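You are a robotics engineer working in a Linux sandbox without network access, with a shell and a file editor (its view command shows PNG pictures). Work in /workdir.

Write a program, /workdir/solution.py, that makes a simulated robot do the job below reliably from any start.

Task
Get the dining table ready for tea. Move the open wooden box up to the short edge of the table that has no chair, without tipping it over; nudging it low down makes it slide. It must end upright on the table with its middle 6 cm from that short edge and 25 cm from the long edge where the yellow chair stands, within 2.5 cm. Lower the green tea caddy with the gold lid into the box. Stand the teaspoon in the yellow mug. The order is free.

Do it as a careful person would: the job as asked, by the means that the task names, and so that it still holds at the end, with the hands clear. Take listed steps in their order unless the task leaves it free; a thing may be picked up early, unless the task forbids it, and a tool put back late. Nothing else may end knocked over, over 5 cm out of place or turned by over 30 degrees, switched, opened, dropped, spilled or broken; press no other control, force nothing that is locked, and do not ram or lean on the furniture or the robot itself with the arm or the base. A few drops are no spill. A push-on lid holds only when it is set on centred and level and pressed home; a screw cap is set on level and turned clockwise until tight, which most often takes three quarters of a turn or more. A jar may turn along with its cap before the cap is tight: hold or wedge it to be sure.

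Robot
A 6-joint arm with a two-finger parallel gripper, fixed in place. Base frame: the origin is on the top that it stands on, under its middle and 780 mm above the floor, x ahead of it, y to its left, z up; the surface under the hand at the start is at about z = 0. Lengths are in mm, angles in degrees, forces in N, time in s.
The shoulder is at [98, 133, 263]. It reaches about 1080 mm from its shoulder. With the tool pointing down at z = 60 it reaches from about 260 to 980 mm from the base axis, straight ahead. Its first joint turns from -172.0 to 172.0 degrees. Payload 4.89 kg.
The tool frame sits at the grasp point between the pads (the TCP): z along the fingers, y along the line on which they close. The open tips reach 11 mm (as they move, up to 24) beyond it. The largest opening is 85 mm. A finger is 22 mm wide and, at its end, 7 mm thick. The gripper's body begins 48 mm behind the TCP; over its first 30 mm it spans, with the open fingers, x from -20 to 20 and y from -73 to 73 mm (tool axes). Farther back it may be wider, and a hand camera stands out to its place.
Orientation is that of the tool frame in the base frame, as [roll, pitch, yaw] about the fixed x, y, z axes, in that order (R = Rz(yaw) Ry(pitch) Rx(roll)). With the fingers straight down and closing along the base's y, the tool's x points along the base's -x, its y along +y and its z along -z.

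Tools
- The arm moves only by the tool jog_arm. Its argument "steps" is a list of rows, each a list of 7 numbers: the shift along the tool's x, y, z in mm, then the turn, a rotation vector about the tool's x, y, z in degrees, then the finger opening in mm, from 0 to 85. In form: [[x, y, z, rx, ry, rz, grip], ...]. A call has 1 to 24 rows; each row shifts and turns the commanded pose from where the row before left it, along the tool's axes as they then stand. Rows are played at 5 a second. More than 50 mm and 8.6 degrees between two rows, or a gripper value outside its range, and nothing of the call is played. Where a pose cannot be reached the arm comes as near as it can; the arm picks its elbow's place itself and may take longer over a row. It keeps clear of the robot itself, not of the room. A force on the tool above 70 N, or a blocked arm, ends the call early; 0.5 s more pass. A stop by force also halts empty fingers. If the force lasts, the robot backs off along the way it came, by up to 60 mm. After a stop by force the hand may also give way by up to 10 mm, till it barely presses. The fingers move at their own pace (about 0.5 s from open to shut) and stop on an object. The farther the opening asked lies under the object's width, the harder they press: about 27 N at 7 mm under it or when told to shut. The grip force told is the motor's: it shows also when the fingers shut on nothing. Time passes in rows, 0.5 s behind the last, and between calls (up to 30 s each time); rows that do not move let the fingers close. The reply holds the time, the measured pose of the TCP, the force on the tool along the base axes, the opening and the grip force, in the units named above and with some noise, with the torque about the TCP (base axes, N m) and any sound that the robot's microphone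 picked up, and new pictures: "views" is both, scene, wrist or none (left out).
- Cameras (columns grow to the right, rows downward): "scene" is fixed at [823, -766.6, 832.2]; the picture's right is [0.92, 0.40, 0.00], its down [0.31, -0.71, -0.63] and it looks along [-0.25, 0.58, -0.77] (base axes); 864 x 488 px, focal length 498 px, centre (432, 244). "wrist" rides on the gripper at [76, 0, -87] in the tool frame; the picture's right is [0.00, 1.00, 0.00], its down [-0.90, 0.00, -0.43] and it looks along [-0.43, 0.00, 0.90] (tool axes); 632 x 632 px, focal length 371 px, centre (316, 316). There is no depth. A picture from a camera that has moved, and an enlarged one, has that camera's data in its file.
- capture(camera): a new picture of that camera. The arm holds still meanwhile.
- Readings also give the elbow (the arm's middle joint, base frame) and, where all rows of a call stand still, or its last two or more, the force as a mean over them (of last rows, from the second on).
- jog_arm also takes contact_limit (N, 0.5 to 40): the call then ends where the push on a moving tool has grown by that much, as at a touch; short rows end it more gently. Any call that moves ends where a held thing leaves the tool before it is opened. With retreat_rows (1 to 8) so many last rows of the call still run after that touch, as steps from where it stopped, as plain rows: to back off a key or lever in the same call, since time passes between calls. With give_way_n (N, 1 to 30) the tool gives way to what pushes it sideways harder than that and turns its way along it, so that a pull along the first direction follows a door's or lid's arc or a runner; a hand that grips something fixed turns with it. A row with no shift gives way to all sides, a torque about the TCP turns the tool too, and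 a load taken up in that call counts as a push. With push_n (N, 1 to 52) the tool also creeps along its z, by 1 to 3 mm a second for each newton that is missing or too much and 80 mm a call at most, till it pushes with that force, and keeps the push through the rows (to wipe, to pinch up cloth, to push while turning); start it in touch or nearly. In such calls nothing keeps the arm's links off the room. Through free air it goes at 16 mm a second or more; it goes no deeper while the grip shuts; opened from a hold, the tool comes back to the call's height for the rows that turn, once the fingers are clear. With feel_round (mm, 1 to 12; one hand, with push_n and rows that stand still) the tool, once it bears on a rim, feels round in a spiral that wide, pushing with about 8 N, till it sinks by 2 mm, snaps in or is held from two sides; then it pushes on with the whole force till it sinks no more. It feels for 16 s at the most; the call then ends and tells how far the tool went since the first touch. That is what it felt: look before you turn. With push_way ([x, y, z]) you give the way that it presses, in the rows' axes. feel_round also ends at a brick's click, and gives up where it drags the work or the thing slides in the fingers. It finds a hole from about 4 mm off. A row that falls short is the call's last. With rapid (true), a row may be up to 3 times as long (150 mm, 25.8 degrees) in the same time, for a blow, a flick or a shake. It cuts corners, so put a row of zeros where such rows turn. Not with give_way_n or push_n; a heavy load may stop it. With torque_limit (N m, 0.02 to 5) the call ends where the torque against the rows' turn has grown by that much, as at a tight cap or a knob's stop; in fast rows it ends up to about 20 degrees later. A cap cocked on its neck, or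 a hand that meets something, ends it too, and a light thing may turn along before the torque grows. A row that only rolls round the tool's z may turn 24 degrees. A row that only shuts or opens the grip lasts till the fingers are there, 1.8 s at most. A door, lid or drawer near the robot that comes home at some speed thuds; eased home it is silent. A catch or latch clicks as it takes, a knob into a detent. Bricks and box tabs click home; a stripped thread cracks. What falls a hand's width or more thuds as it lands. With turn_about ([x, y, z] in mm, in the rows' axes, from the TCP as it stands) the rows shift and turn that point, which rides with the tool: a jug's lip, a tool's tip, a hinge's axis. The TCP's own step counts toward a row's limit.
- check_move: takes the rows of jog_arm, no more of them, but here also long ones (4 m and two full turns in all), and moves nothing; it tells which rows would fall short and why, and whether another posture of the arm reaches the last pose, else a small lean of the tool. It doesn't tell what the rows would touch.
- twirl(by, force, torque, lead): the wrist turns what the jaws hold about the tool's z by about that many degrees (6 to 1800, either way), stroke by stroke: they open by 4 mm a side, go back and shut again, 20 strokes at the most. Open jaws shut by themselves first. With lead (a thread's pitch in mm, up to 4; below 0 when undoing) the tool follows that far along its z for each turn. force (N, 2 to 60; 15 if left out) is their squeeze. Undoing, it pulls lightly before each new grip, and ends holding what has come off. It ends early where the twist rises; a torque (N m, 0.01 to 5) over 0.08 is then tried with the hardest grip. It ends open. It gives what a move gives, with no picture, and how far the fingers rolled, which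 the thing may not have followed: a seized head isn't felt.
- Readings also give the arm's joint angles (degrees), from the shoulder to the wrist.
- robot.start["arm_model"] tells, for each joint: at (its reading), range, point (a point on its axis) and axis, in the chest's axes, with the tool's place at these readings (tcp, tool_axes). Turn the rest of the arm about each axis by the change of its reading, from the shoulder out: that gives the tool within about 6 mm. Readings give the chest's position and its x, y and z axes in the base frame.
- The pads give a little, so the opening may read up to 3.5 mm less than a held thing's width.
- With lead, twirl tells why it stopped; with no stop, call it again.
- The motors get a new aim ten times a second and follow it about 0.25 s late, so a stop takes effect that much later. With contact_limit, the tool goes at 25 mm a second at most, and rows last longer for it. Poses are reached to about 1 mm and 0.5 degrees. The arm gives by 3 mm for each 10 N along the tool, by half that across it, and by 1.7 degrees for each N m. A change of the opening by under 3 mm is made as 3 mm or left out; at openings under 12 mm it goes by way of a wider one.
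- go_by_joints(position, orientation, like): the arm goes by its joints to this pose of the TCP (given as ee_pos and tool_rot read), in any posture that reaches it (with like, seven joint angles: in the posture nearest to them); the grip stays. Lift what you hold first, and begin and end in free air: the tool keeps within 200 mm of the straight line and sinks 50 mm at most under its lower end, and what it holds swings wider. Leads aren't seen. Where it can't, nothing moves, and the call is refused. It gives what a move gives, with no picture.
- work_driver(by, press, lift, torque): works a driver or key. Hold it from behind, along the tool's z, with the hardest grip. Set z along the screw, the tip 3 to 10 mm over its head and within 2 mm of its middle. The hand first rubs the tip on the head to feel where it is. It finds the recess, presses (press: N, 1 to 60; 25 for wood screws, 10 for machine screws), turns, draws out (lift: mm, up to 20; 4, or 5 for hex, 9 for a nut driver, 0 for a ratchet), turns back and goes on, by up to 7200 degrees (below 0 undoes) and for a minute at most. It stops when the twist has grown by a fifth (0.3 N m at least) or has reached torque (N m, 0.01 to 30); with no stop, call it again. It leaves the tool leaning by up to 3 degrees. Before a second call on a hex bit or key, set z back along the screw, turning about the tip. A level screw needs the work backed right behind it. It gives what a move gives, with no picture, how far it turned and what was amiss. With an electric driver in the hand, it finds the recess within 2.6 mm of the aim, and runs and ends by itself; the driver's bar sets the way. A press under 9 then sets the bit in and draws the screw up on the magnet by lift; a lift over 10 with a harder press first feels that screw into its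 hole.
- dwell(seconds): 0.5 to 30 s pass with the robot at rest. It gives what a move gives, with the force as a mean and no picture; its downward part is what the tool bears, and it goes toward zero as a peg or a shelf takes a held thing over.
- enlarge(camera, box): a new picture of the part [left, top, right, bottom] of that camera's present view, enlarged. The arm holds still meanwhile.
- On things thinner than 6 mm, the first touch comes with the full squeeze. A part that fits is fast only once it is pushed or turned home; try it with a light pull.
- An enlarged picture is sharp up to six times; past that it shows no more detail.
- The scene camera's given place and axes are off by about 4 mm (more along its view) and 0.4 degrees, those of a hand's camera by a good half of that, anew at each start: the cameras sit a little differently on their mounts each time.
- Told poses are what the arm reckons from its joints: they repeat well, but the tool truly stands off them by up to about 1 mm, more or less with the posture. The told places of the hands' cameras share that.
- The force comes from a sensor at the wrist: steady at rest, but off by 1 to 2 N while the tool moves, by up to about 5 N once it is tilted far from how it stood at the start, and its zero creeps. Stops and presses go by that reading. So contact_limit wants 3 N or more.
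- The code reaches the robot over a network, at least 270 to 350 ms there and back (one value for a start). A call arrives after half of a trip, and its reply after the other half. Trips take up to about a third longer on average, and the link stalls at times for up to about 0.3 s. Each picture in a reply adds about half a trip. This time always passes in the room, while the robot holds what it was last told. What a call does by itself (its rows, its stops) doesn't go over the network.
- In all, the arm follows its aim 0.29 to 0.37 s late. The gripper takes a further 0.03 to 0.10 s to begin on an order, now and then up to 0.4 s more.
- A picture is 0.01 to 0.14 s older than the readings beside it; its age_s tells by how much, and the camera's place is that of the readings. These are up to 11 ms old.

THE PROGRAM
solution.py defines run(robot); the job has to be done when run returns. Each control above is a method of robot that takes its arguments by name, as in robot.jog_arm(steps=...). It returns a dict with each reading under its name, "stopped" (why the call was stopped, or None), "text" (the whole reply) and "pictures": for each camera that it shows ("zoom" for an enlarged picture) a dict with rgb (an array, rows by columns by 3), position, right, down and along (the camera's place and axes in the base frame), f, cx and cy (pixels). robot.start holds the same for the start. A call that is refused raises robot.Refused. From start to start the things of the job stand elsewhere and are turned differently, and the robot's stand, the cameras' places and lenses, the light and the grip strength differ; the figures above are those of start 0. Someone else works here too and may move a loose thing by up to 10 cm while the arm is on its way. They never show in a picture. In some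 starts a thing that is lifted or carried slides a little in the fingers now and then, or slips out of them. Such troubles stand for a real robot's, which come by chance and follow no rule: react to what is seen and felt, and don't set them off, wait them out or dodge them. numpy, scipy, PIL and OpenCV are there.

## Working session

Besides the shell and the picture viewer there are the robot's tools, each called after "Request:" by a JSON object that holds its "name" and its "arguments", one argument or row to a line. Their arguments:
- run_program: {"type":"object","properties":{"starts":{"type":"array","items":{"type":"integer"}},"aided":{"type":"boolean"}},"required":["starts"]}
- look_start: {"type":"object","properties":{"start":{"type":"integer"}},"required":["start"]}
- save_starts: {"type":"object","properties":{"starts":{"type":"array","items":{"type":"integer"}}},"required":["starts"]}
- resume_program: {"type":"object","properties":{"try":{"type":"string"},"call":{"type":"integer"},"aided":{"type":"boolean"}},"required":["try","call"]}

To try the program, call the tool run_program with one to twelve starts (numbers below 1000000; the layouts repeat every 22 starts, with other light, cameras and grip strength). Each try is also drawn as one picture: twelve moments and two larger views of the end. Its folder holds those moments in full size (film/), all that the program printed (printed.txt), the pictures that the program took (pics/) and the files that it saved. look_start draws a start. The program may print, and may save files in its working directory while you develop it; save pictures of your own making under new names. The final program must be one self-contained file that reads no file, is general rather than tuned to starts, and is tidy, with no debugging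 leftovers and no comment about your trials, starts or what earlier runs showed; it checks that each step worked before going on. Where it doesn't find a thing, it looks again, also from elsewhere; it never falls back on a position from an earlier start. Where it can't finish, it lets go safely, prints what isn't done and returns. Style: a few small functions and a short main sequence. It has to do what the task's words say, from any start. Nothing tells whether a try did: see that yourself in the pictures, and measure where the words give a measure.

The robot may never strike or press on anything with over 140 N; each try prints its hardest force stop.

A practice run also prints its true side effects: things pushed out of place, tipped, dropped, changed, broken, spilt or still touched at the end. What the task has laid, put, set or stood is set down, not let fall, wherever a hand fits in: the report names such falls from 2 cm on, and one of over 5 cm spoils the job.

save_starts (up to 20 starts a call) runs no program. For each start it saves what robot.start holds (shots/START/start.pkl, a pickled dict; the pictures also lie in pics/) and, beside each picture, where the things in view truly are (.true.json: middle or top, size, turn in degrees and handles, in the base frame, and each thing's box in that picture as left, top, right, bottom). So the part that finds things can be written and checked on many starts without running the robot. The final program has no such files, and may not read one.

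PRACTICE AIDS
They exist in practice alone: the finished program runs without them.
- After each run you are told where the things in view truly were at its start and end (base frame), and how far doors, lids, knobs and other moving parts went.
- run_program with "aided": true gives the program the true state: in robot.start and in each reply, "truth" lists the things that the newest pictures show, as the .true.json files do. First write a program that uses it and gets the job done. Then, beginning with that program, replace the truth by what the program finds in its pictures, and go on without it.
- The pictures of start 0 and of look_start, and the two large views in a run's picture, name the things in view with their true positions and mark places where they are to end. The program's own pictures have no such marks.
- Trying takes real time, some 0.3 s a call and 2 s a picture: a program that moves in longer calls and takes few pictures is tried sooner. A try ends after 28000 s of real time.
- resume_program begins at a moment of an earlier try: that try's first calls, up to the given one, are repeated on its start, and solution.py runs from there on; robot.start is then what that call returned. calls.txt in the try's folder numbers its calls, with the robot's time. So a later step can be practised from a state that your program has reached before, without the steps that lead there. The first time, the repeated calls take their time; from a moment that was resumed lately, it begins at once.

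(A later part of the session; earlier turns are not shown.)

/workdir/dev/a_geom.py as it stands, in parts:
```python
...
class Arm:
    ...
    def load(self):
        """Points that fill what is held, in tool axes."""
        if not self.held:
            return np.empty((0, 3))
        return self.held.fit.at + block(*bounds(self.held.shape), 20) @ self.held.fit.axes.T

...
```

Request:
{"name": "run_program", "arguments": {
  "starts": [4000,4001,4002,4003,4004,4005,4006,4007,4008,4009,4010,4011]
}}

```text
start 4000: the program ran to its end; ended at 307 s after 126 calls; force stops 0; side effects: none; picture: runs/050_start4000/film.png
truly, at the start (base frame, mm): wooden tea box middle [555.0, -485.0, 43.0], turned -45.0 degrees; dining table top [364.0, 74.0, 0.0], turned -46.0 degrees; green tea caddy middle [447.0, -270.0, 48.0], turned 38.0 degrees; teaspoon middle [743.0, -284.0, 6.0], turned -142.0 degrees; yellow mug middle [883.0, -62.0, 46.0], turned -45.0 degrees; green tea caddy lid middle [448.0, -270.0, 100.0], turned to -0.0 degrees (shut 0.0, open 110.0)
truly, at the end (base frame, mm): wooden tea box middle [642.0, -553.0, 43.0], turned -47.0 degrees; dining table top [364.0, 74.0, 0.0], turned -46.0 degrees; green tea caddy middle [640.0, -552.0, 54.0], turned 43.0 degrees; teaspoon middle [885.0, -48.0, 65.0], turned 42.0 degrees; yellow mug middle [883.0, -62.0, 46.0], turned -45.0 degrees; green tea caddy lid middle [640.0, -552.0, 106.0], turned to -0.0 degrees (shut 0.0, open 110.0)
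truly, parts that move: green tea caddy lid turns from 0 (shut) to 110 (open) degrees: -0 at the start, -0 to 63.7 on the way, -0 at the end
Trouble: the caddy has slid in the fingers.
The table is ready for tea.

start 4001: the program ran to its end; ended at 191 s after 84 calls; force stops 0; side effects: none; picture: runs/050_start4001/film.png
truly, at the start (base frame, mm): wooden tea box middle [582.0, -532.0, 43.0], turned -45.0 degrees; dining table top [293.0, 4.0, 0.0], turned -47.0 degrees; green tea caddy middle [480.0, -453.0, 48.0], turned 53.0 degrees; teaspoon middle [567.0, -343.0, 6.0], turned 114.0 degrees; yellow mug middle [812.0, -133.0, 46.0], turned -45.0 degrees; coaster middle [262.0, -16.0, 4.0], turned -45.0 degrees
truly, at the end (base frame, mm): wooden tea box middle [571.0, -620.0, 43.0], turned -47.0 degrees; dining table top [293.0, 4.0, 0.0], turned -47.0 degrees; green tea caddy middle [571.0, -616.0, 54.0], turned 43.0 degrees; teaspoon middle [816.0, -123.0, 65.0], turned 97.0 degrees; yellow mug middle [812.0, -133.0, 46.0], turned -45.0 degrees; green tea caddy lid middle [572.0, -617.0, 106.0], turned to -0.0 degrees (shut 0.0, open 110.0)
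truly, parts that move: green tea caddy lid turns from 0 (shut) to 110 (open) degrees: -0 at the start, -0 to -0 on the way, -0 at the end
The table is ready for tea.

start 4002: the program ran to its end; ended at 211 s after 85 calls; force stops 0; side effects: none; picture: runs/050_start4002/film.png
truly, at the start (base frame, mm): wooden tea box middle [517.0, -257.0, 43.0], turned -45.0 degrees; dining table top [329.0, 39.0, 0.0], turned -47.0 degrees; green tea caddy middle [395.0, -663.0, 48.0], turned -132.0 degrees; teaspoon middle [827.0, -304.0, 6.0], turned -6.0 degrees; yellow mug middle [848.0, -98.0, 46.0], turned -45.0 degrees; green tea caddy lid middle [394.0, -663.0, 100.0], turned to -0.0 degrees (shut 0.0, open 110.0)
truly, at the end (base frame, mm): wooden tea box middle [606.0, -589.0, 43.0], turned -47.0 degrees; dining table top [329.0, 39.0, 0.0], turned -47.0 degrees; green tea caddy middle [608.0, -589.0, 54.0], turned -137.0 degrees; teaspoon middle [852.0, -85.0, 64.0], turned 84.0 degrees; yellow mug middle [848.0, -98.0, 46.0], turned -45.0 degrees; green tea caddy lid middle [608.0, -588.0, 106.0], turned to -0.0 degrees (shut 0.0, open 110.0)
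truly, parts that move: green tea caddy lid turns from 0 (shut) to 110 (open) degrees: -0 at the start, -0 to -0 on the way, -0 at the end
The table is ready for tea.

start 4003: the program ran to its end; ended at 241 s after 100 calls; force stops 0; side effects: none; picture: runs/050_start4003/film.png
truly, at the start (base frame, mm): wooden tea box middle [857.0, -435.0, 43.0], turned -45.0 degrees; dining table top [399.0, 39.0, 0.0], turned -46.0 degrees; green tea caddy middle [362.0, -570.0, 48.0], turned -121.0 degrees; teaspoon middle [762.0, -260.0, 6.0], turned 101.0 degrees; yellow mug middle [918.0, -98.0, 46.0], turned -45.0 degrees; coaster middle [368.0, 19.0, 4.0], turned -45.0 degrees
truly, at the end (base frame, mm): wooden tea box middle [674.0, -580.0, 43.0], turned -47.0 degrees; green tea caddy middle [676.0, -579.0, 54.0], turned -137.0 degrees; teaspoon middle [920.0, -85.0, 64.0], turned 100.0 degrees; yellow mug middle [918.0, -98.0, 46.0], turned -45.0 degrees; green tea caddy lid middle [675.0, -579.0, 106.0], turned to -0.0 degrees (shut 0.0, open 110.0)
truly, parts that move: green tea caddy lid turns from 0 (shut) to 110 (open) degrees: -0 at the start, -0 to -0 on the way, -0 at the end
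Trouble: there is no room to lower the caddy into the box.
The table is ready for tea.

start 4004: the program ran to its end; ended at 206 s after 85 calls; force stops 0; side effects: none; picture: runs/050_start4004/film.png
truly, at the start (base frame, mm): wooden tea box middle [589.0, -522.0, 43.0], turned -45.0 degrees; dining table top [329.0, 39.0, 0.0], turned -46.0 degrees; green tea caddy middle [473.0, -334.0, 48.0], turned 128.0 degrees; teaspoon middle [839.0, -362.0, 6.0], turned 162.0 degrees; yellow mug middle [848.0, -98.0, 46.0], turned -45.0 degrees; green tea caddy lid middle [474.0, -334.0, 100.0], turned to -0.0 degrees (shut 0.0, open 110.0); coaster middle [298.0, 19.0, 4.0], turned -45.0 degrees
truly, at the end (base frame, mm): wooden tea box middle [608.0, -586.0, 43.0], turned -47.0 degrees; dining table top [329.0, 39.0, 0.0], turned -46.0 degrees; green tea caddy middle [611.0, -585.0, 54.0], turned -136.0 degrees; teaspoon middle [854.0, -84.0, 65.0], turned 84.0 degrees; yellow mug middle [848.0, -98.0, 46.0], turned -45.0 degrees; green tea caddy lid middle [610.0, -584.0, 106.0], turned to -0.0 degrees (shut 0.0, open 110.0)
truly, parts that move: green tea caddy lid turns from 0 (shut) to 110 (open) degrees: -0 at the start, -0 to -0 on the way, -0 at the end
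The table is ready for tea.

start 4005: the program ran to its end; ended at 193 s after 84 calls; force stops 0; side effects: none; picture: runs/050_start4005/film.png
truly, at the start (base frame, mm): wooden tea box middle [589.0, -498.0, 43.0], turned -45.0 degrees; dining table top [258.0, 39.0, 0.0], turned -46.0 degrees; green tea caddy middle [308.0, -474.0, 48.0], turned 19.0 degrees; teaspoon middle [506.0, -343.0, 6.0], turned 75.0 degrees; yellow mug middle [777.0, -98.0, 46.0], turned -45.0 degrees
truly, at the end (base frame, mm): wooden tea box middle [540.0, -584.0, 43.0], turned -47.0 degrees; dining table top [258.0, 39.0, 0.0], turned -46.0 degrees; green tea caddy middle [543.0, -582.0, 54.0], turned 43.0 degrees; teaspoon middle [781.0, -85.0, 64.0], turned 86.0 degrees; yellow mug middle [777.0, -98.0, 46.0], turned -45.0 degrees; green tea caddy lid middle [543.0, -582.0, 106.0], turned to -0.0 degrees (shut 0.0, open 110.0)
truly, parts that move: green tea caddy lid turns from 0 (shut) to 110 (open) degrees: -0 at the start, -0 to -0 on the way, -0 at the end
The table is ready for tea.

start 4006: the program ran to its end; ended at 205 s after 89 calls; force stops 0; side effects: none; picture: runs/050_start4006/film.png
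truly, at the start (base frame, mm): wooden tea box middle [625.0, -469.0, 43.0], turned -45.0 degrees; dining table top [293.0, 74.0, 0.0], turned -46.0 degrees; green tea caddy middle [385.0, -479.0, 48.0], turned -128.0 degrees; teaspoon middle [782.0, -314.0, 6.0], turned -173.0 degrees; yellow mug middle [812.0, -62.0, 46.0], turned -45.0 degrees
truly, at the end (base frame, mm): wooden tea box middle [572.0, -549.0, 43.0], turned -47.0 degrees; dining table top [293.0, 74.0, 0.0], turned -46.0 degrees; green tea caddy middle [570.0, -548.0, 54.0], turned -137.0 degrees; teaspoon middle [813.0, -49.0, 63.0], turned 71.0 degrees; yellow mug middle [812.0, -62.0, 46.0], turned -45.0 degrees; green tea caddy lid middle [570.0, -548.0, 106.0], turned to -0.0 degrees (shut 0.0, open 110.0)
truly, parts that move: green tea caddy lid turns from 0 (shut) to 110 (open) degrees: -0 at the start, -0 to -0 on the way, -0 at the end
The table is ready for tea.

start 4007: the program ran to its end; ended at 286 s after 123 calls; force stops 0; side effects: none; picture: runs/050_start4007/film.png
truly, at the start (base frame, mm): wooden tea box middle [460.0, -544.0, 43.0], turned -45.0 degrees; dining table top [293.0, 74.0, 0.0], turned -47.0 degrees; green tea caddy middle [301.0, -496.0, 48.0], turned -10.0 degrees; teaspoon middle [589.0, -274.0, 6.0], turned -66.0 degrees; yellow mug middle [812.0, -63.0, 46.0], turned -45.0 degrees; green tea caddy lid middle [301.0, -497.0, 100.0], turned to -0.0 degrees (shut 0.0, open 110.0)
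truly, at the end (base frame, mm): wooden tea box middle [573.0, -551.0, 43.0], turned -47.0 degrees; dining table top [293.0, 74.0, 0.0], turned -47.0 degrees; green tea caddy middle [573.0, -551.0, 54.0], turned 43.0 degrees; teaspoon middle [818.0, -50.0, 65.0], turned 98.0 degrees; yellow mug middle [812.0, -63.0, 46.0], turned -45.0 degrees; green tea caddy lid middle [574.0, -552.0, 106.0], turned to -0.0 degrees (shut 0.0, open 110.0)
truly, parts that move: green tea caddy lid turns from 0 (shut) to 110 (open) degrees: -0 at the start, -0 to -0 on the way, -0 at the end
Trouble: the spoon slipped out of the fingers.
The table is ready for tea.

start 4008: the program ran to its end; ended at 205 s after 86 calls; force stops 0; side effects: none; picture: runs/050_start4008/film.png
truly, at the start (base frame, mm): wooden tea box middle [619.0, -409.0, 43.0], turned -45.0 degrees; dining table top [329.0, 39.0, 0.0], turned -46.0 degrees; green tea caddy middle [360.0, -572.0, 48.0], turned -145.0 degrees; teaspoon middle [883.0, -324.0, 6.0], turned -114.0 degrees; yellow mug middle [848.0, -98.0, 46.0], turned -45.0 degrees; coaster middle [298.0, 19.0, 4.0], turned -45.0 degrees
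truly, at the end (base frame, mm): wooden tea box middle [605.0, -583.0, 43.0], turned -47.0 degrees; dining table top [329.0, 39.0, 0.0], turned -46.0 degrees; green tea caddy middle [606.0, -582.0, 54.0], turned -137.0 degrees; teaspoon middle [854.0, -86.0, 65.0], turned 83.0 degrees; yellow mug middle [848.0, -98.0, 46.0], turned -45.0 degrees; green tea caddy lid middle [606.0, -581.0, 106.0], turned to -0.0 degrees (shut 0.0, open 110.0)
truly, parts that move: green tea caddy lid turns from 0 (shut) to 110 (open) degrees: -0 at the start, -0 to -0 on the way, -0 at the end
The table is ready for tea.

start 4009: the program ran to its end; ended at 207 s after 84 calls; force stops 0; side effects: none; picture: runs/050_start4009/film.png
truly, at the start (base frame, mm): wooden tea box middle [503.0, -295.0, 43.0], turned -45.0 degrees; dining table top [329.0, 110.0, 0.0], turned -47.0 degrees; green tea caddy middle [416.0, -566.0, 48.0], turned 75.0 degrees; teaspoon middle [762.0, -290.0, 6.0], turned 144.0 degrees; yellow mug middle [848.0, -27.0, 46.0], turned -45.0 degrees; green tea caddy lid middle [416.0, -566.0, 100.0], turned to -0.0 degrees (shut 0.0, open 110.0)
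truly, at the end (base frame, mm): wooden tea box middle [608.0, -516.0, 43.0], turned -47.0 degrees; dining table top [329.0, 110.0, 0.0], turned -47.0 degrees; green tea caddy middle [607.0, -512.0, 54.0], turned 43.0 degrees; teaspoon middle [850.0, -14.0, 63.0], turned 84.0 degrees; yellow mug middle [848.0, -27.0, 46.0], turned -45.0 degrees; green tea caddy lid middle [608.0, -512.0, 106.0], turned to -0.0 degrees (shut 0.0, open 110.0)
truly, parts that move: green tea caddy lid turns from 0 (shut) to 110 (open) degrees: -0 at the start, -0 to -0 on the way, -0 at the end
The table is ready for tea.

start 4010: the program ran to its end; ended at 272 s after 113 calls; force stops 0; side effects: none; picture: runs/050_start4010/film.png
truly, at the start (base frame, mm): wooden tea box middle [493.0, -579.0, 43.0], turned -45.0 degrees; dining table top [364.0, 4.0, 0.0], turned -46.0 degrees; green tea caddy middle [311.0, -589.0, 48.0], turned 150.0 degrees; teaspoon middle [729.0, -425.0, 6.0], turned 94.0 degrees; yellow mug middle [883.0, -133.0, 46.0], turned -45.0 degrees; green tea caddy lid middle [311.0, -588.0, 100.0], turned to -0.0 degrees (shut 0.0, open 110.0)
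truly, at the end (base frame, mm): wooden tea box middle [641.0, -620.0, 43.0], turned -46.0 degrees; dining table top [364.0, 4.0, 0.0], turned -46.0 degrees; green tea caddy middle [638.0, -621.0, 54.0], turned -136.0 degrees; teaspoon middle [890.0, -124.0, 66.0], turned 82.0 degrees; yellow mug middle [883.0, -133.0, 46.0], turned -45.0 degrees; green tea caddy lid middle [637.0, -620.0, 106.0], turned to -0.0 degrees (shut 0.0, open 110.0)
truly, parts that move: green tea caddy lid turns from 0 (shut) to 110 (open) degrees: -0 at the start, -0 to 0.7 on the way, -0 at the end
Trouble: the spoon slipped out of the fingers.
The table is ready for tea.

start 4011: the program ran to its end; ended at 223 s after 93 calls; force stops 0; side effects: none; picture: runs/050_start4011/film.png
truly, at the start (base frame, mm): wooden tea box middle [644.0, -526.0, 43.0], turned -45.0 degrees; dining table top [329.0, 39.0, 0.0], turned -46.0 degrees; green tea caddy middle [343.0, -549.0, 48.0], turned -86.0 degrees; teaspoon middle [733.0, -288.0, 6.0], turned -17.0 degrees; yellow mug middle [848.0, -98.0, 46.0], turned -45.0 degrees
truly, at the end (base frame, mm): wooden tea box middle [607.0, -585.0, 43.0], turned -46.0 degrees; dining table top [329.0, 39.0, 0.0], turned -46.0 degrees; green tea caddy middle [608.0, -586.0, 54.0], turned -136.0 degrees; teaspoon middle [852.0, -87.0, 65.0], turned 70.0 degrees; yellow mug middle [848.0, -98.0, 46.0], turned -45.0 degrees; green tea caddy lid middle [607.0, -586.0, 106.0], turned to -0.0 degrees (shut 0.0, open 110.0)
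truly, parts that move: green tea caddy lid turns from 0 (shut) to 110 (open) degrees: -0 at the start, -0 to -0 on the way, -0 at the end
The table is ready for tea.
```

View /workdir/runs/050_start4000/film.png

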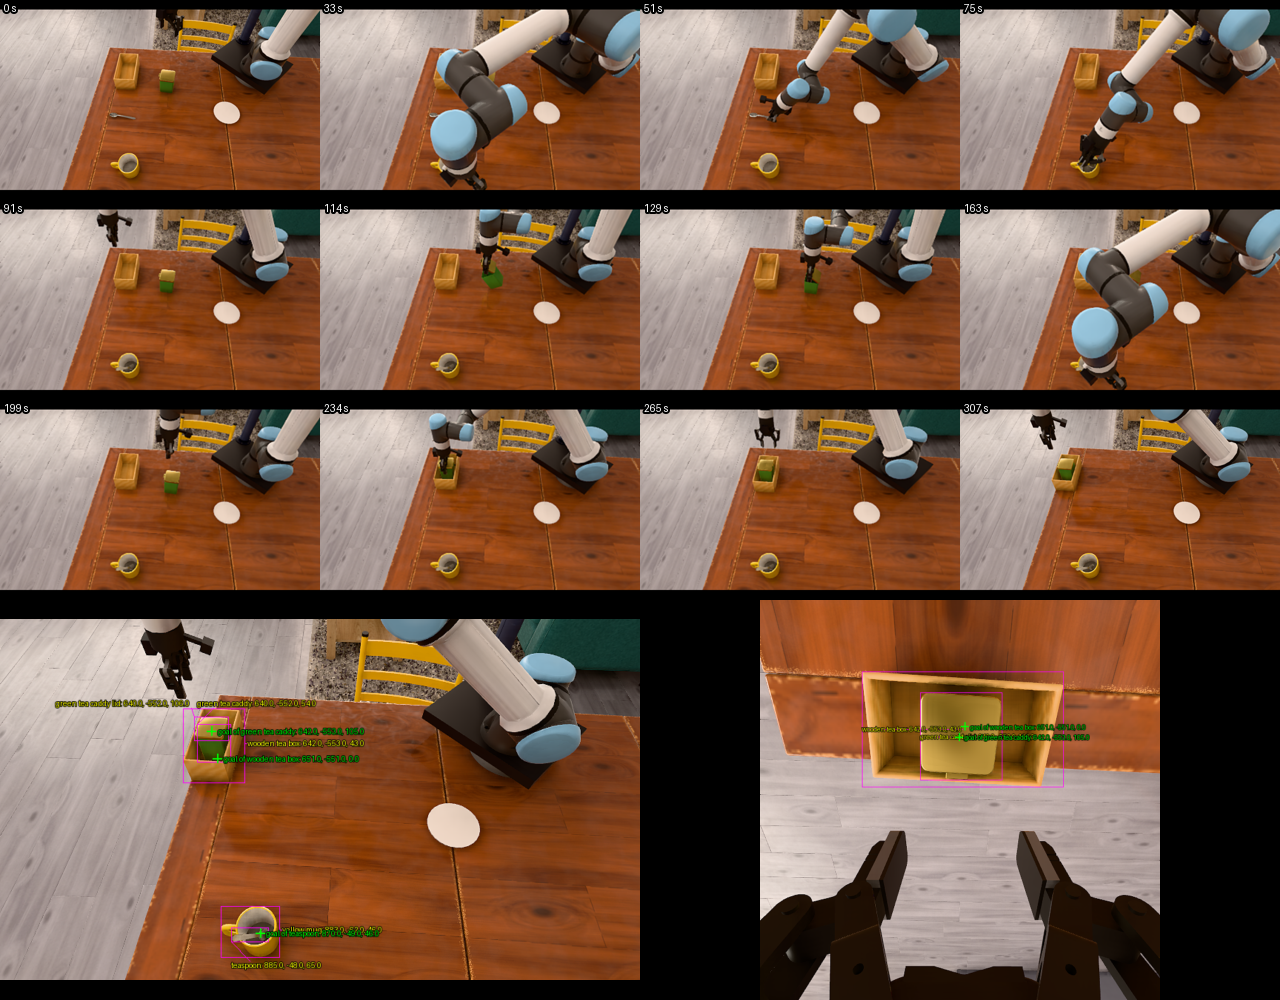

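Request:
{"name": "run_program", "arguments": {
  "starts": [4012,4013,4014,4015,4016,4017,4018,4019,4020,4021,5007,5029]
}}

```text
start 4012: the program ran to its end; ended at 209 s after 85 calls; force stops 0; side effects: none; picture: runs/051_start4012/film.png
truly, at the start (base frame, mm): wooden tea box middle [651.0, -325.0, 43.0], turned -45.0 degrees; dining table top [293.0, 74.0, 0.0], turned -47.0 degrees; green tea caddy middle [382.0, -376.0, 48.0], turned -102.0 degrees; teaspoon middle [962.0, -139.0, 6.0], turned -41.0 degrees; yellow mug middle [812.0, -63.0, 46.0], turned -45.0 degrees; green tea caddy lid middle [381.0, -376.0, 100.0], turned to -0.0 degrees (shut 0.0, open 110.0)
truly, at the end (base frame, mm): wooden tea box middle [571.0, -550.0, 43.0], turned -47.0 degrees; dining table top [293.0, 74.0, 0.0], turned -47.0 degrees; green tea caddy middle [574.0, -549.0, 54.0], turned -138.0 degrees; teaspoon middle [817.0, -50.0, 65.0], turned 82.0 degrees; yellow mug middle [812.0, -63.0, 46.0], turned -45.0 degrees; green tea caddy lid middle [573.0, -548.0, 106.0], turned to -0.0 degrees (shut 0.0, open 110.0)
truly, parts that move: green tea caddy lid turns from 0 (shut) to 110 (open) degrees: -0 at the start, -0 to -0 on the way, -0 at the end
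The table is ready for tea.

start 4013: the program ran to its end; ended at 338 s after 143 calls; force stops 0; side effects: none; picture: runs/051_start4013/film.png
truly, at the start (base frame, mm): wooden tea box middle [524.0, -430.0, 43.0], turned -45.0 degrees; dining table top [364.0, 74.0, 0.0], turned -46.0 degrees; green tea caddy middle [394.0, -541.0, 48.0], turned -121.0 degrees; teaspoon middle [584.0, -164.0, 6.0], turned 20.0 degrees; yellow mug middle [883.0, -62.0, 46.0], turned -45.0 degrees; coaster middle [333.0, 55.0, 4.0], turned -45.0 degrees
truly, at the end (base frame, mm): wooden tea box middle [645.0, -557.0, 43.0], turned -47.0 degrees; dining table top [364.0, 74.0, 0.0], turned -46.0 degrees; green tea caddy middle [642.0, -555.0, 54.0], turned -137.0 degrees; teaspoon middle [889.0, -48.0, 67.0], turned 50.0 degrees; yellow mug middle [883.0, -62.0, 46.0], turned -45.0 degrees; green tea caddy lid middle [642.0, -555.0, 106.0], turned to -0.0 degrees (shut 0.0, open 110.0)
truly, parts that move: green tea caddy lid turns from 0 (shut) to 110 (open) degrees: -0 at the start, -0 to -0 on the way, -0 at the end
Trouble: the spoon slipped out of the fingers.
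Trouble: the caddy slipped out of the fingers.
The table is ready for tea.

start 4014: the program ran to its end; ended at 200 s after 84 calls; force stops 0; side effects: none; picture: runs/051_start4014/film.png
truly, at the start (base frame, mm): wooden tea box middle [687.0, -481.0, 43.0], turned -45.0 degrees; dining table top [329.0, 39.0, 0.0], turned -47.0 degrees; green tea caddy middle [305.0, -540.0, 48.0], turned 69.0 degrees; teaspoon middle [701.0, -276.0, 6.0], turned 103.0 degrees; yellow mug middle [848.0, -98.0, 46.0], turned -45.0 degrees; green tea caddy lid middle [306.0, -540.0, 100.0], turned to -0.0 degrees (shut 0.0, open 110.0)
truly, at the end (base frame, mm): wooden tea box middle [605.0, -585.0, 43.0], turned -47.0 degrees; dining table top [329.0, 39.0, 0.0], turned -47.0 degrees; green tea caddy middle [604.0, -584.0, 54.0], turned 43.0 degrees; teaspoon middle [848.0, -85.0, 62.0], turned 84.0 degrees; yellow mug middle [848.0, -98.0, 46.0], turned -45.0 degrees; green tea caddy lid middle [604.0, -584.0, 106.0], turned to -0.0 degrees (shut 0.0, open 110.0)
truly, parts that move: green tea caddy lid turns from 0 (shut) to 110 (open) degrees: -0 at the start, -0 to -0 on the way, -0 at the end
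The table is ready for tea.

start 4015: the program ran to its end; ended at 209 s after 85 calls; force stops 0; side effects: none; picture: runs/051_start4015/film.png
truly, at the start (base frame, mm): wooden tea box middle [649.0, -273.0, 43.0], turned -45.0 degrees; dining table top [364.0, 74.0, 0.0], turned -47.0 degrees; green tea caddy middle [456.0, -292.0, 48.0], turned 116.0 degrees; teaspoon middle [793.0, -385.0, 6.0], turned -127.0 degrees; yellow mug middle [883.0, -63.0, 46.0], turned -45.0 degrees; green tea caddy lid middle [457.0, -292.0, 100.0], turned to -0.0 degrees (shut 0.0, open 110.0)
truly, at the end (base frame, mm): wooden tea box middle [639.0, -551.0, 43.0], turned -46.0 degrees; dining table top [364.0, 74.0, 0.0], turned -47.0 degrees; green tea caddy middle [638.0, -550.0, 54.0], turned 43.0 degrees; teaspoon middle [886.0, -50.0, 63.0], turned 84.0 degrees; yellow mug middle [883.0, -63.0, 46.0], turned -45.0 degrees; green tea caddy lid middle [638.0, -550.0, 106.0], turned to -0.0 degrees (shut 0.0, open 110.0)
truly, parts that move: green tea caddy lid turns from 0 (shut) to 110 (open) degrees: -0 at the start, -0 to -0 on the way, -0 at the end
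The table is ready for tea.

start 4016: the program ran to its end; ended at 241 s after 96 calls; force stops 0; side effects: none; picture: runs/051_start4016/film.png
truly, at the start (base frame, mm): wooden tea box middle [697.0, -374.0, 43.0], turned -45.0 degrees; dining table top [329.0, 110.0, 0.0], turned -47.0 degrees; green tea caddy middle [392.0, -230.0, 48.0], turned -32.0 degrees; teaspoon middle [927.0, -168.0, 6.0], turned -102.0 degrees; yellow mug middle [848.0, -27.0, 46.0], turned -45.0 degrees
truly, at the end (base frame, mm): wooden tea box middle [607.0, -513.0, 43.0], turned -45.0 degrees; dining table top [329.0, 110.0, 0.0], turned -47.0 degrees; green tea caddy middle [608.0, -512.0, 54.0], turned 45.0 degrees; teaspoon middle [841.0, -16.0, 59.0], turned 87.0 degrees; yellow mug middle [848.0, -27.0, 46.0], turned -45.0 degrees; green tea caddy lid middle [609.0, -512.0, 106.0], turned to -0.0 degrees (shut 0.0, open 110.0)
truly, parts that move: green tea caddy lid turns from 0 (shut) to 110 (open) degrees: -0 at the start, -0 to 1.2 on the way, -0 at the end
The table is ready for tea.

start 4017: the program ran to its end; ended at 196 s after 85 calls; force stops 0; side effects: none; picture: runs/051_start4017/film.png
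truly, at the start (base frame, mm): wooden tea box middle [534.0, -590.0, 43.0], turned -45.0 degrees; dining table top [364.0, 74.0, 0.0], turned -46.0 degrees; green tea caddy middle [432.0, -499.0, 48.0], turned 124.0 degrees; teaspoon middle [645.0, -191.0, 6.0], turned 177.0 degrees; yellow mug middle [883.0, -62.0, 46.0], turned -45.0 degrees
truly, at the end (base frame, mm): wooden tea box middle [643.0, -552.0, 43.0], turned -46.0 degrees; dining table top [364.0, 74.0, 0.0], turned -46.0 degrees; green tea caddy middle [640.0, -552.0, 54.0], turned -136.0 degrees; teaspoon middle [886.0, -50.0, 64.0], turned 81.0 degrees; yellow mug middle [883.0, -62.0, 46.0], turned -45.0 degrees; green tea caddy lid middle [639.0, -551.0, 106.0], turned to -0.0 degrees (shut 0.0, open 110.0)
truly, parts that move: green tea caddy lid turns from 0 (shut) to 110 (open) degrees: -0 at the start, -0 to -0 on the way, -0 at the end
The table is ready for tea.

start 4018: the program ran to its end; ended at 203 s after 84 calls; force stops 0; side effects: none; picture: runs/051_start4018/film.png
truly, at the start (base frame, mm): wooden tea box middle [536.0, -387.0, 43.0], turned -45.0 degrees; dining table top [364.0, 4.0, 0.0], turned -46.0 degrees; green tea caddy middle [490.0, -712.0, 48.0], turned -88.0 degrees; teaspoon middle [638.0, -122.0, 6.0], turned 59.0 degrees; yellow mug middle [883.0, -133.0, 46.0], turned -45.0 degrees; green tea caddy lid middle [490.0, -712.0, 100.0], turned to -0.0 degrees (shut 0.0, open 110.0)
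truly, at the end (base frame, mm): wooden tea box middle [637.0, -614.0, 43.0], turned -46.0 degrees; dining table top [364.0, 4.0, 0.0], turned -46.0 degrees; green tea caddy middle [635.0, -616.0, 54.0], turned -136.0 degrees; teaspoon middle [886.0, -123.0, 64.0], turned 82.0 degrees; yellow mug middle [883.0, -133.0, 46.0], turned -45.0 degrees; green tea caddy lid middle [635.0, -616.0, 106.0], turned to -0.0 degrees (shut 0.0, open 110.0)
truly, parts that move: green tea caddy lid turns from 0 (shut) to 110 (open) degrees: -0 at the start, -0 to 0.9 on the way, -0 at the end
The table is ready for tea.

start 4019: the program ran to its end; ended at 222 s after 86 calls; force stops 0; side effects: none; picture: runs/051_start4019/film.png
truly, at the start (base frame, mm): wooden tea box middle [539.0, -153.0, 43.0], turned -45.0 degrees; dining table top [329.0, 110.0, 0.0], turned -47.0 degrees; green tea caddy middle [291.0, -472.0, 48.0], turned -76.0 degrees; teaspoon middle [853.0, -306.0, 6.0], turned -49.0 degrees; yellow mug middle [848.0, -27.0, 46.0], turned -45.0 degrees
truly, at the end (base frame, mm): wooden tea box middle [603.0, -514.0, 43.0], turned -47.0 degrees; dining table top [329.0, 110.0, 0.0], turned -47.0 degrees; green tea caddy middle [601.0, -510.0, 54.0], turned 44.0 degrees; teaspoon middle [848.0, -16.0, 63.0], turned 72.0 degrees; yellow mug middle [848.0, -27.0, 46.0], turned -45.0 degrees; green tea caddy lid middle [602.0, -511.0, 106.0], turned to -0.0 degrees (shut 0.0, open 110.0)
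truly, parts that move: green tea caddy lid turns from 0 (shut) to 110 (open) degrees: -0 at the start, -0 to -0 on the way, -0 at the end
The table is ready for tea.

start 4020: the program ran to its end; ended at 1042 s after 454 calls; force stops 0; side effects: none; picture: runs/051_start4020/film.png
truly, at the start (base frame, mm): wooden tea box middle [616.0, -400.0, 43.0], turned -45.0 degrees; dining table top [293.0, 4.0, 0.0], turned -47.0 degrees; green tea caddy middle [264.0, -613.0, 48.0], turned -159.0 degrees; teaspoon middle [551.0, -212.0, 6.0], turned 32.0 degrees; yellow mug middle [812.0, -133.0, 46.0], turned -45.0 degrees; green tea caddy lid middle [263.0, -613.0, 100.0], turned to -0.0 degrees (shut 0.0, open 110.0)
truly, at the end (base frame, mm): wooden tea box middle [488.0, -542.0, 43.0], turned -47.0 degrees; dining table top [293.0, 4.0, 0.0], turned -47.0 degrees; teaspoon middle [818.0, -125.0, 67.0], turned 116.0 degrees; yellow mug middle [812.0, -133.0, 46.0], turned -45.0 degrees
truly, parts that move: green tea caddy lid turns from 0 (shut) to 110 (open) degrees: -0 at the start, -0 to 1 on the way, 1 at the end
Trouble: the caddy slipped out of the fingers.
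Trouble: the way to the box is blocked.
Trouble: the caddy is nowhere to be seen.
Trouble: the caddy is nowhere to be seen.
Trouble: the way to the box is blocked.
Trouble: the caddy is nowhere to be seen.
Not done: lower the caddy into the box; move the box to the table's edge

start 4021: the program ran to its end; ended at 190 s after 77 calls; force stops 0; side effects: none; picture: runs/051_start4021/film.png
truly, at the start (base frame, mm): wooden tea box middle [745.0, -408.0, 43.0], turned -45.0 degrees; dining table top [293.0, 74.0, 0.0], turned -46.0 degrees; green tea caddy middle [293.0, -566.0, 48.0], turned -118.0 degrees; teaspoon middle [512.0, -219.0, 6.0], turned 149.0 degrees; yellow mug middle [812.0, -62.0, 46.0], turned -45.0 degrees
truly, at the end (base frame, mm): wooden tea box middle [571.0, -556.0, 43.0], turned -47.0 degrees; dining table top [293.0, 74.0, 0.0], turned -46.0 degrees; green tea caddy middle [570.0, -556.0, 54.0], turned -137.0 degrees; teaspoon middle [816.0, -50.0, 64.0], turned 79.0 degrees; yellow mug middle [812.0, -62.0, 46.0], turned -45.0 degrees; green tea caddy lid middle [569.0, -556.0, 106.0], turned to -0.0 degrees (shut 0.0, open 110.0)
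truly, parts that move: green tea caddy lid turns from 0 (shut) to 110 (open) degrees: -0 at the start, -0 to -0 on the way, -0 at the end
The table is ready for tea.

start 5007: the program ran to its end; ended at 222 s after 93 calls; force stops 0; side effects: none; picture: runs/051_start5007/film.png
truly, at the start (base frame, mm): wooden tea box middle [534.0, -590.0, 43.0], turned -45.0 degrees; dining table top [364.0, 74.0, 0.0], turned -46.0 degrees; green tea caddy middle [432.0, -499.0, 48.0], turned 124.0 degrees; teaspoon middle [645.0, -191.0, 6.0], turned 177.0 degrees; yellow mug middle [883.0, -62.0, 46.0], turned -45.0 degrees; green tea caddy lid middle [432.0, -499.0, 100.0], turned to -0.0 degrees (shut 0.0, open 110.0)
truly, at the end (base frame, mm): wooden tea box middle [642.0, -549.0, 43.0], turned -46.0 degrees; dining table top [364.0, 74.0, 0.0], turned -46.0 degrees; green tea caddy middle [643.0, -548.0, 54.0], turned -136.0 degrees; teaspoon middle [887.0, -50.0, 65.0], turned 67.0 degrees; yellow mug middle [883.0, -62.0, 46.0], turned -45.0 degrees; green tea caddy lid middle [643.0, -548.0, 106.0], turned to -0.0 degrees (shut 0.0, open 110.0)
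truly, parts that move: green tea caddy lid turns from 0 (shut) to 110 (open) degrees: -0 at the start, -0 to -0 on the way, -0 at the end
The table is ready for tea.

start 5029: the program ran to its end; ended at 220 s after 93 calls; force stops 0; side effects: none; picture: runs/051_start5029/film.png
truly, at the start (base frame, mm): wooden tea box middle [534.0, -590.0, 43.0], turned -45.0 degrees; dining table top [364.0, 74.0, 0.0], turned -46.0 degrees; green tea caddy middle [432.0, -499.0, 48.0], turned 124.0 degrees; teaspoon middle [645.0, -191.0, 6.0], turned 177.0 degrees; yellow mug middle [883.0, -62.0, 46.0], turned -45.0 degrees
truly, at the end (base frame, mm): wooden tea box middle [645.0, -549.0, 43.0], turned -46.0 degrees; dining table top [364.0, 74.0, 0.0], turned -46.0 degrees; green tea caddy middle [643.0, -551.0, 54.0], turned -135.0 degrees; teaspoon middle [886.0, -50.0, 65.0], turned 48.0 degrees; yellow mug middle [883.0, -62.0, 46.0], turned -45.0 degrees; green tea caddy lid middle [643.0, -550.0, 106.0], turned to -0.0 degrees (shut 0.0, open 110.0)
truly, parts that move: green tea caddy lid turns from 0 (shut) to 110 (open) degrees: -0 at the start, -0 to -0 on the way, -0 at the end
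The table is ready for tea.
```

View /workdir/runs/051_start4020/film.png

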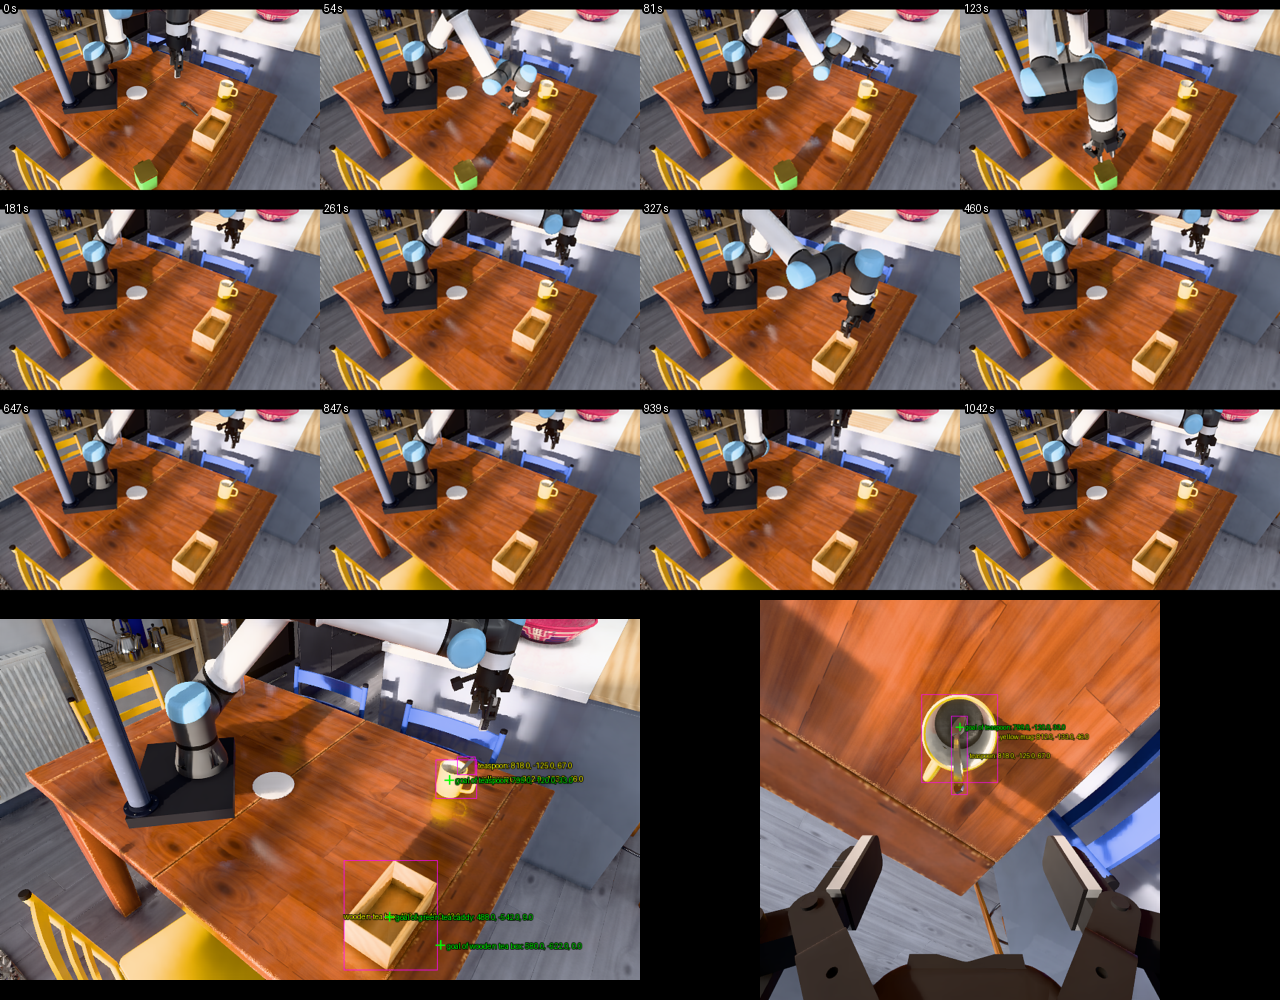

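```bash
cd /workdir && ls runs/051_start4020/pics | grep png | tr '\n' ' ' | cut -c1-1200; echo; sed -n 36,110p runs/051_start4020/calls.txt | tr '\n' ';'
```

```text
000_scene.png 000_wrist.png 002_wrist.png 005_wrist.png 007_wrist.png 010_wrist.png 012_wrist.png 016_wrist.png 020_wrist.png 024_wrist.png 032_wrist.png 036_wrist.png 040_wrist.png 042_wrist.png 046_wrist.png 050_wrist.png 053_wrist.png 057_wrist.png 064_wrist.png 066_wrist.png 069_wrist.png 072_wrist.png 076_wrist.png 081_wrist.png 088_wrist.png 091_wrist.png 093_wrist.png 095_wrist.png 098_wrist.png 102_wrist.png 104_wrist.png 107_wrist.png 109_wrist.png 111_wrist.png 114_wrist.png 116_wrist.png 118_wrist.png 122_wrist.png 124_wrist.png 127_wrist.png 129_wrist.png 131_wrist.png 133_wrist.png 136_wrist.png 140_wrist.png 142_wrist.png 145_wrist.png 149_wrist.png 154_wrist.png 156_wrist.png 160_wrist.png 163_wrist.png 165_wrist.png 171_wrist.png 173_wrist.png 178_wrist.png 180_wrist.png 186_wrist.png 188_wrist.png 191_wrist.png 195_wrist.png 197_wrist.png 200_wrist.png 204_wrist.png 209_wrist.png 211_wrist.png 213_wrist.png 215_wrist.png 218_wrist.png 221_wrist.png 224_wrist.png 226_wrist.png 228_wrist.png 230_wrist.png 232_wrist.png 234_wrist.png 236_wrist.png 240_wrist.png 242_wrist.png 244_wrist.png 246_wrist.png 248_wrist.png 250_wrist.png 253_wrist.png 256_wrist.png 258_wrist.

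36 86.0 s capture;37 88.3 s jog_arm;38 91.5 s jog_arm;39 91.9 s capture;40 95.7 s jog_arm;41 96.1 s capture;42 98.2 s jog_arm;43 102.9 s jog_arm;44 103.2 s capture;45 107.1 s jog_arm;46 108.7 s jog_arm;47 111.2 s jog_arm;48 114.4 s jog_arm;49 114.8 s capture;50 118.8 s jog_arm;51 119.2 s capture;52 123.4 s jog_arm;53 123.8 s capture;54 126.8 s jog_arm;55 129.1 s jog_arm;56 129.4 s capture;57 131.5 s jog_arm;58 135.3 s jog_arm;59 135.7 s capture;60 137.8 s jog_arm;61 139.4 s jog_arm;62 142.2 s jog_arm;63 142.6 s capture;64 145.2 s jog_arm;65 146.8 s jog_arm;66 148.3 s jog_arm;67 149.9 s jog_arm;68 153.1 s jog_arm;69 153.5 s capture;70 156.9 s jog_arm;71 157.2 s capture;72 160.6 s jog_arm;73 161.0 s capture;74 164.3 s jog_arm;75 164.7 s capture;76 168.1 s jog_arm;77 168.5 s capture;78 180.9 s jog_arm;79 182.9 s jog_arm;80 183.2 s capture;81 189.2 s jog_arm;82 189.6 s capture;83 192.7 s jog_arm;84 193.1 s capture;85 196.3 s jog_arm;86 196.7 s capture;87 199.8 s jog_arm;88 200.2 s capture;89 203.4 s jog_arm;90 203.8 s capture;91 206.9 s jog_arm;92 207.3 s capture;93 210.5 s jog_arm;94 210.9 s capture;95 221.4 s jog_arm;96 224.1 s jog_arm;97 224.5 s capture;98 231.7 s jog_arm;99 232.0 s capture;100 235.0 s jog_arm;101 235.4 s capture;102 238.2 s jog_arm;103 238.5 s capture;104 241.5 s jog_arm;105 241.9 s capture;106 244.6 s jog_arm;107 245.0 s capture;108 247.8 s jog_arm;109 248.2 s capture;110 258.5 s jog_arm;
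```

```bash
cd /workdir && python - <<'E'
import cv2,numpy as np,json
R='runs/051_start4020/pics/%03d_wrist.png'
ims=[]
for n in (57,64,66,69,72,76,81,88,91,145,149,154,156,160,163):
    im=cv2.resize(cv2.imread(R%n),(300,300),interpolation=cv2.INTER_AREA); j=json.load(open((R%n)[:-4]+'.json'))
    cv2.putText(im,f"{n} {np.round(j['position']).astype(int)}",(4,14),0,.5,(255,255,255),1); ims.append(im)
cv2.imwrite('/tmp/m.png',np.vstack([np.hstack(ims[i:i+5]) for i in range(0,15,5)]))
E
```

```text
(no output)
```

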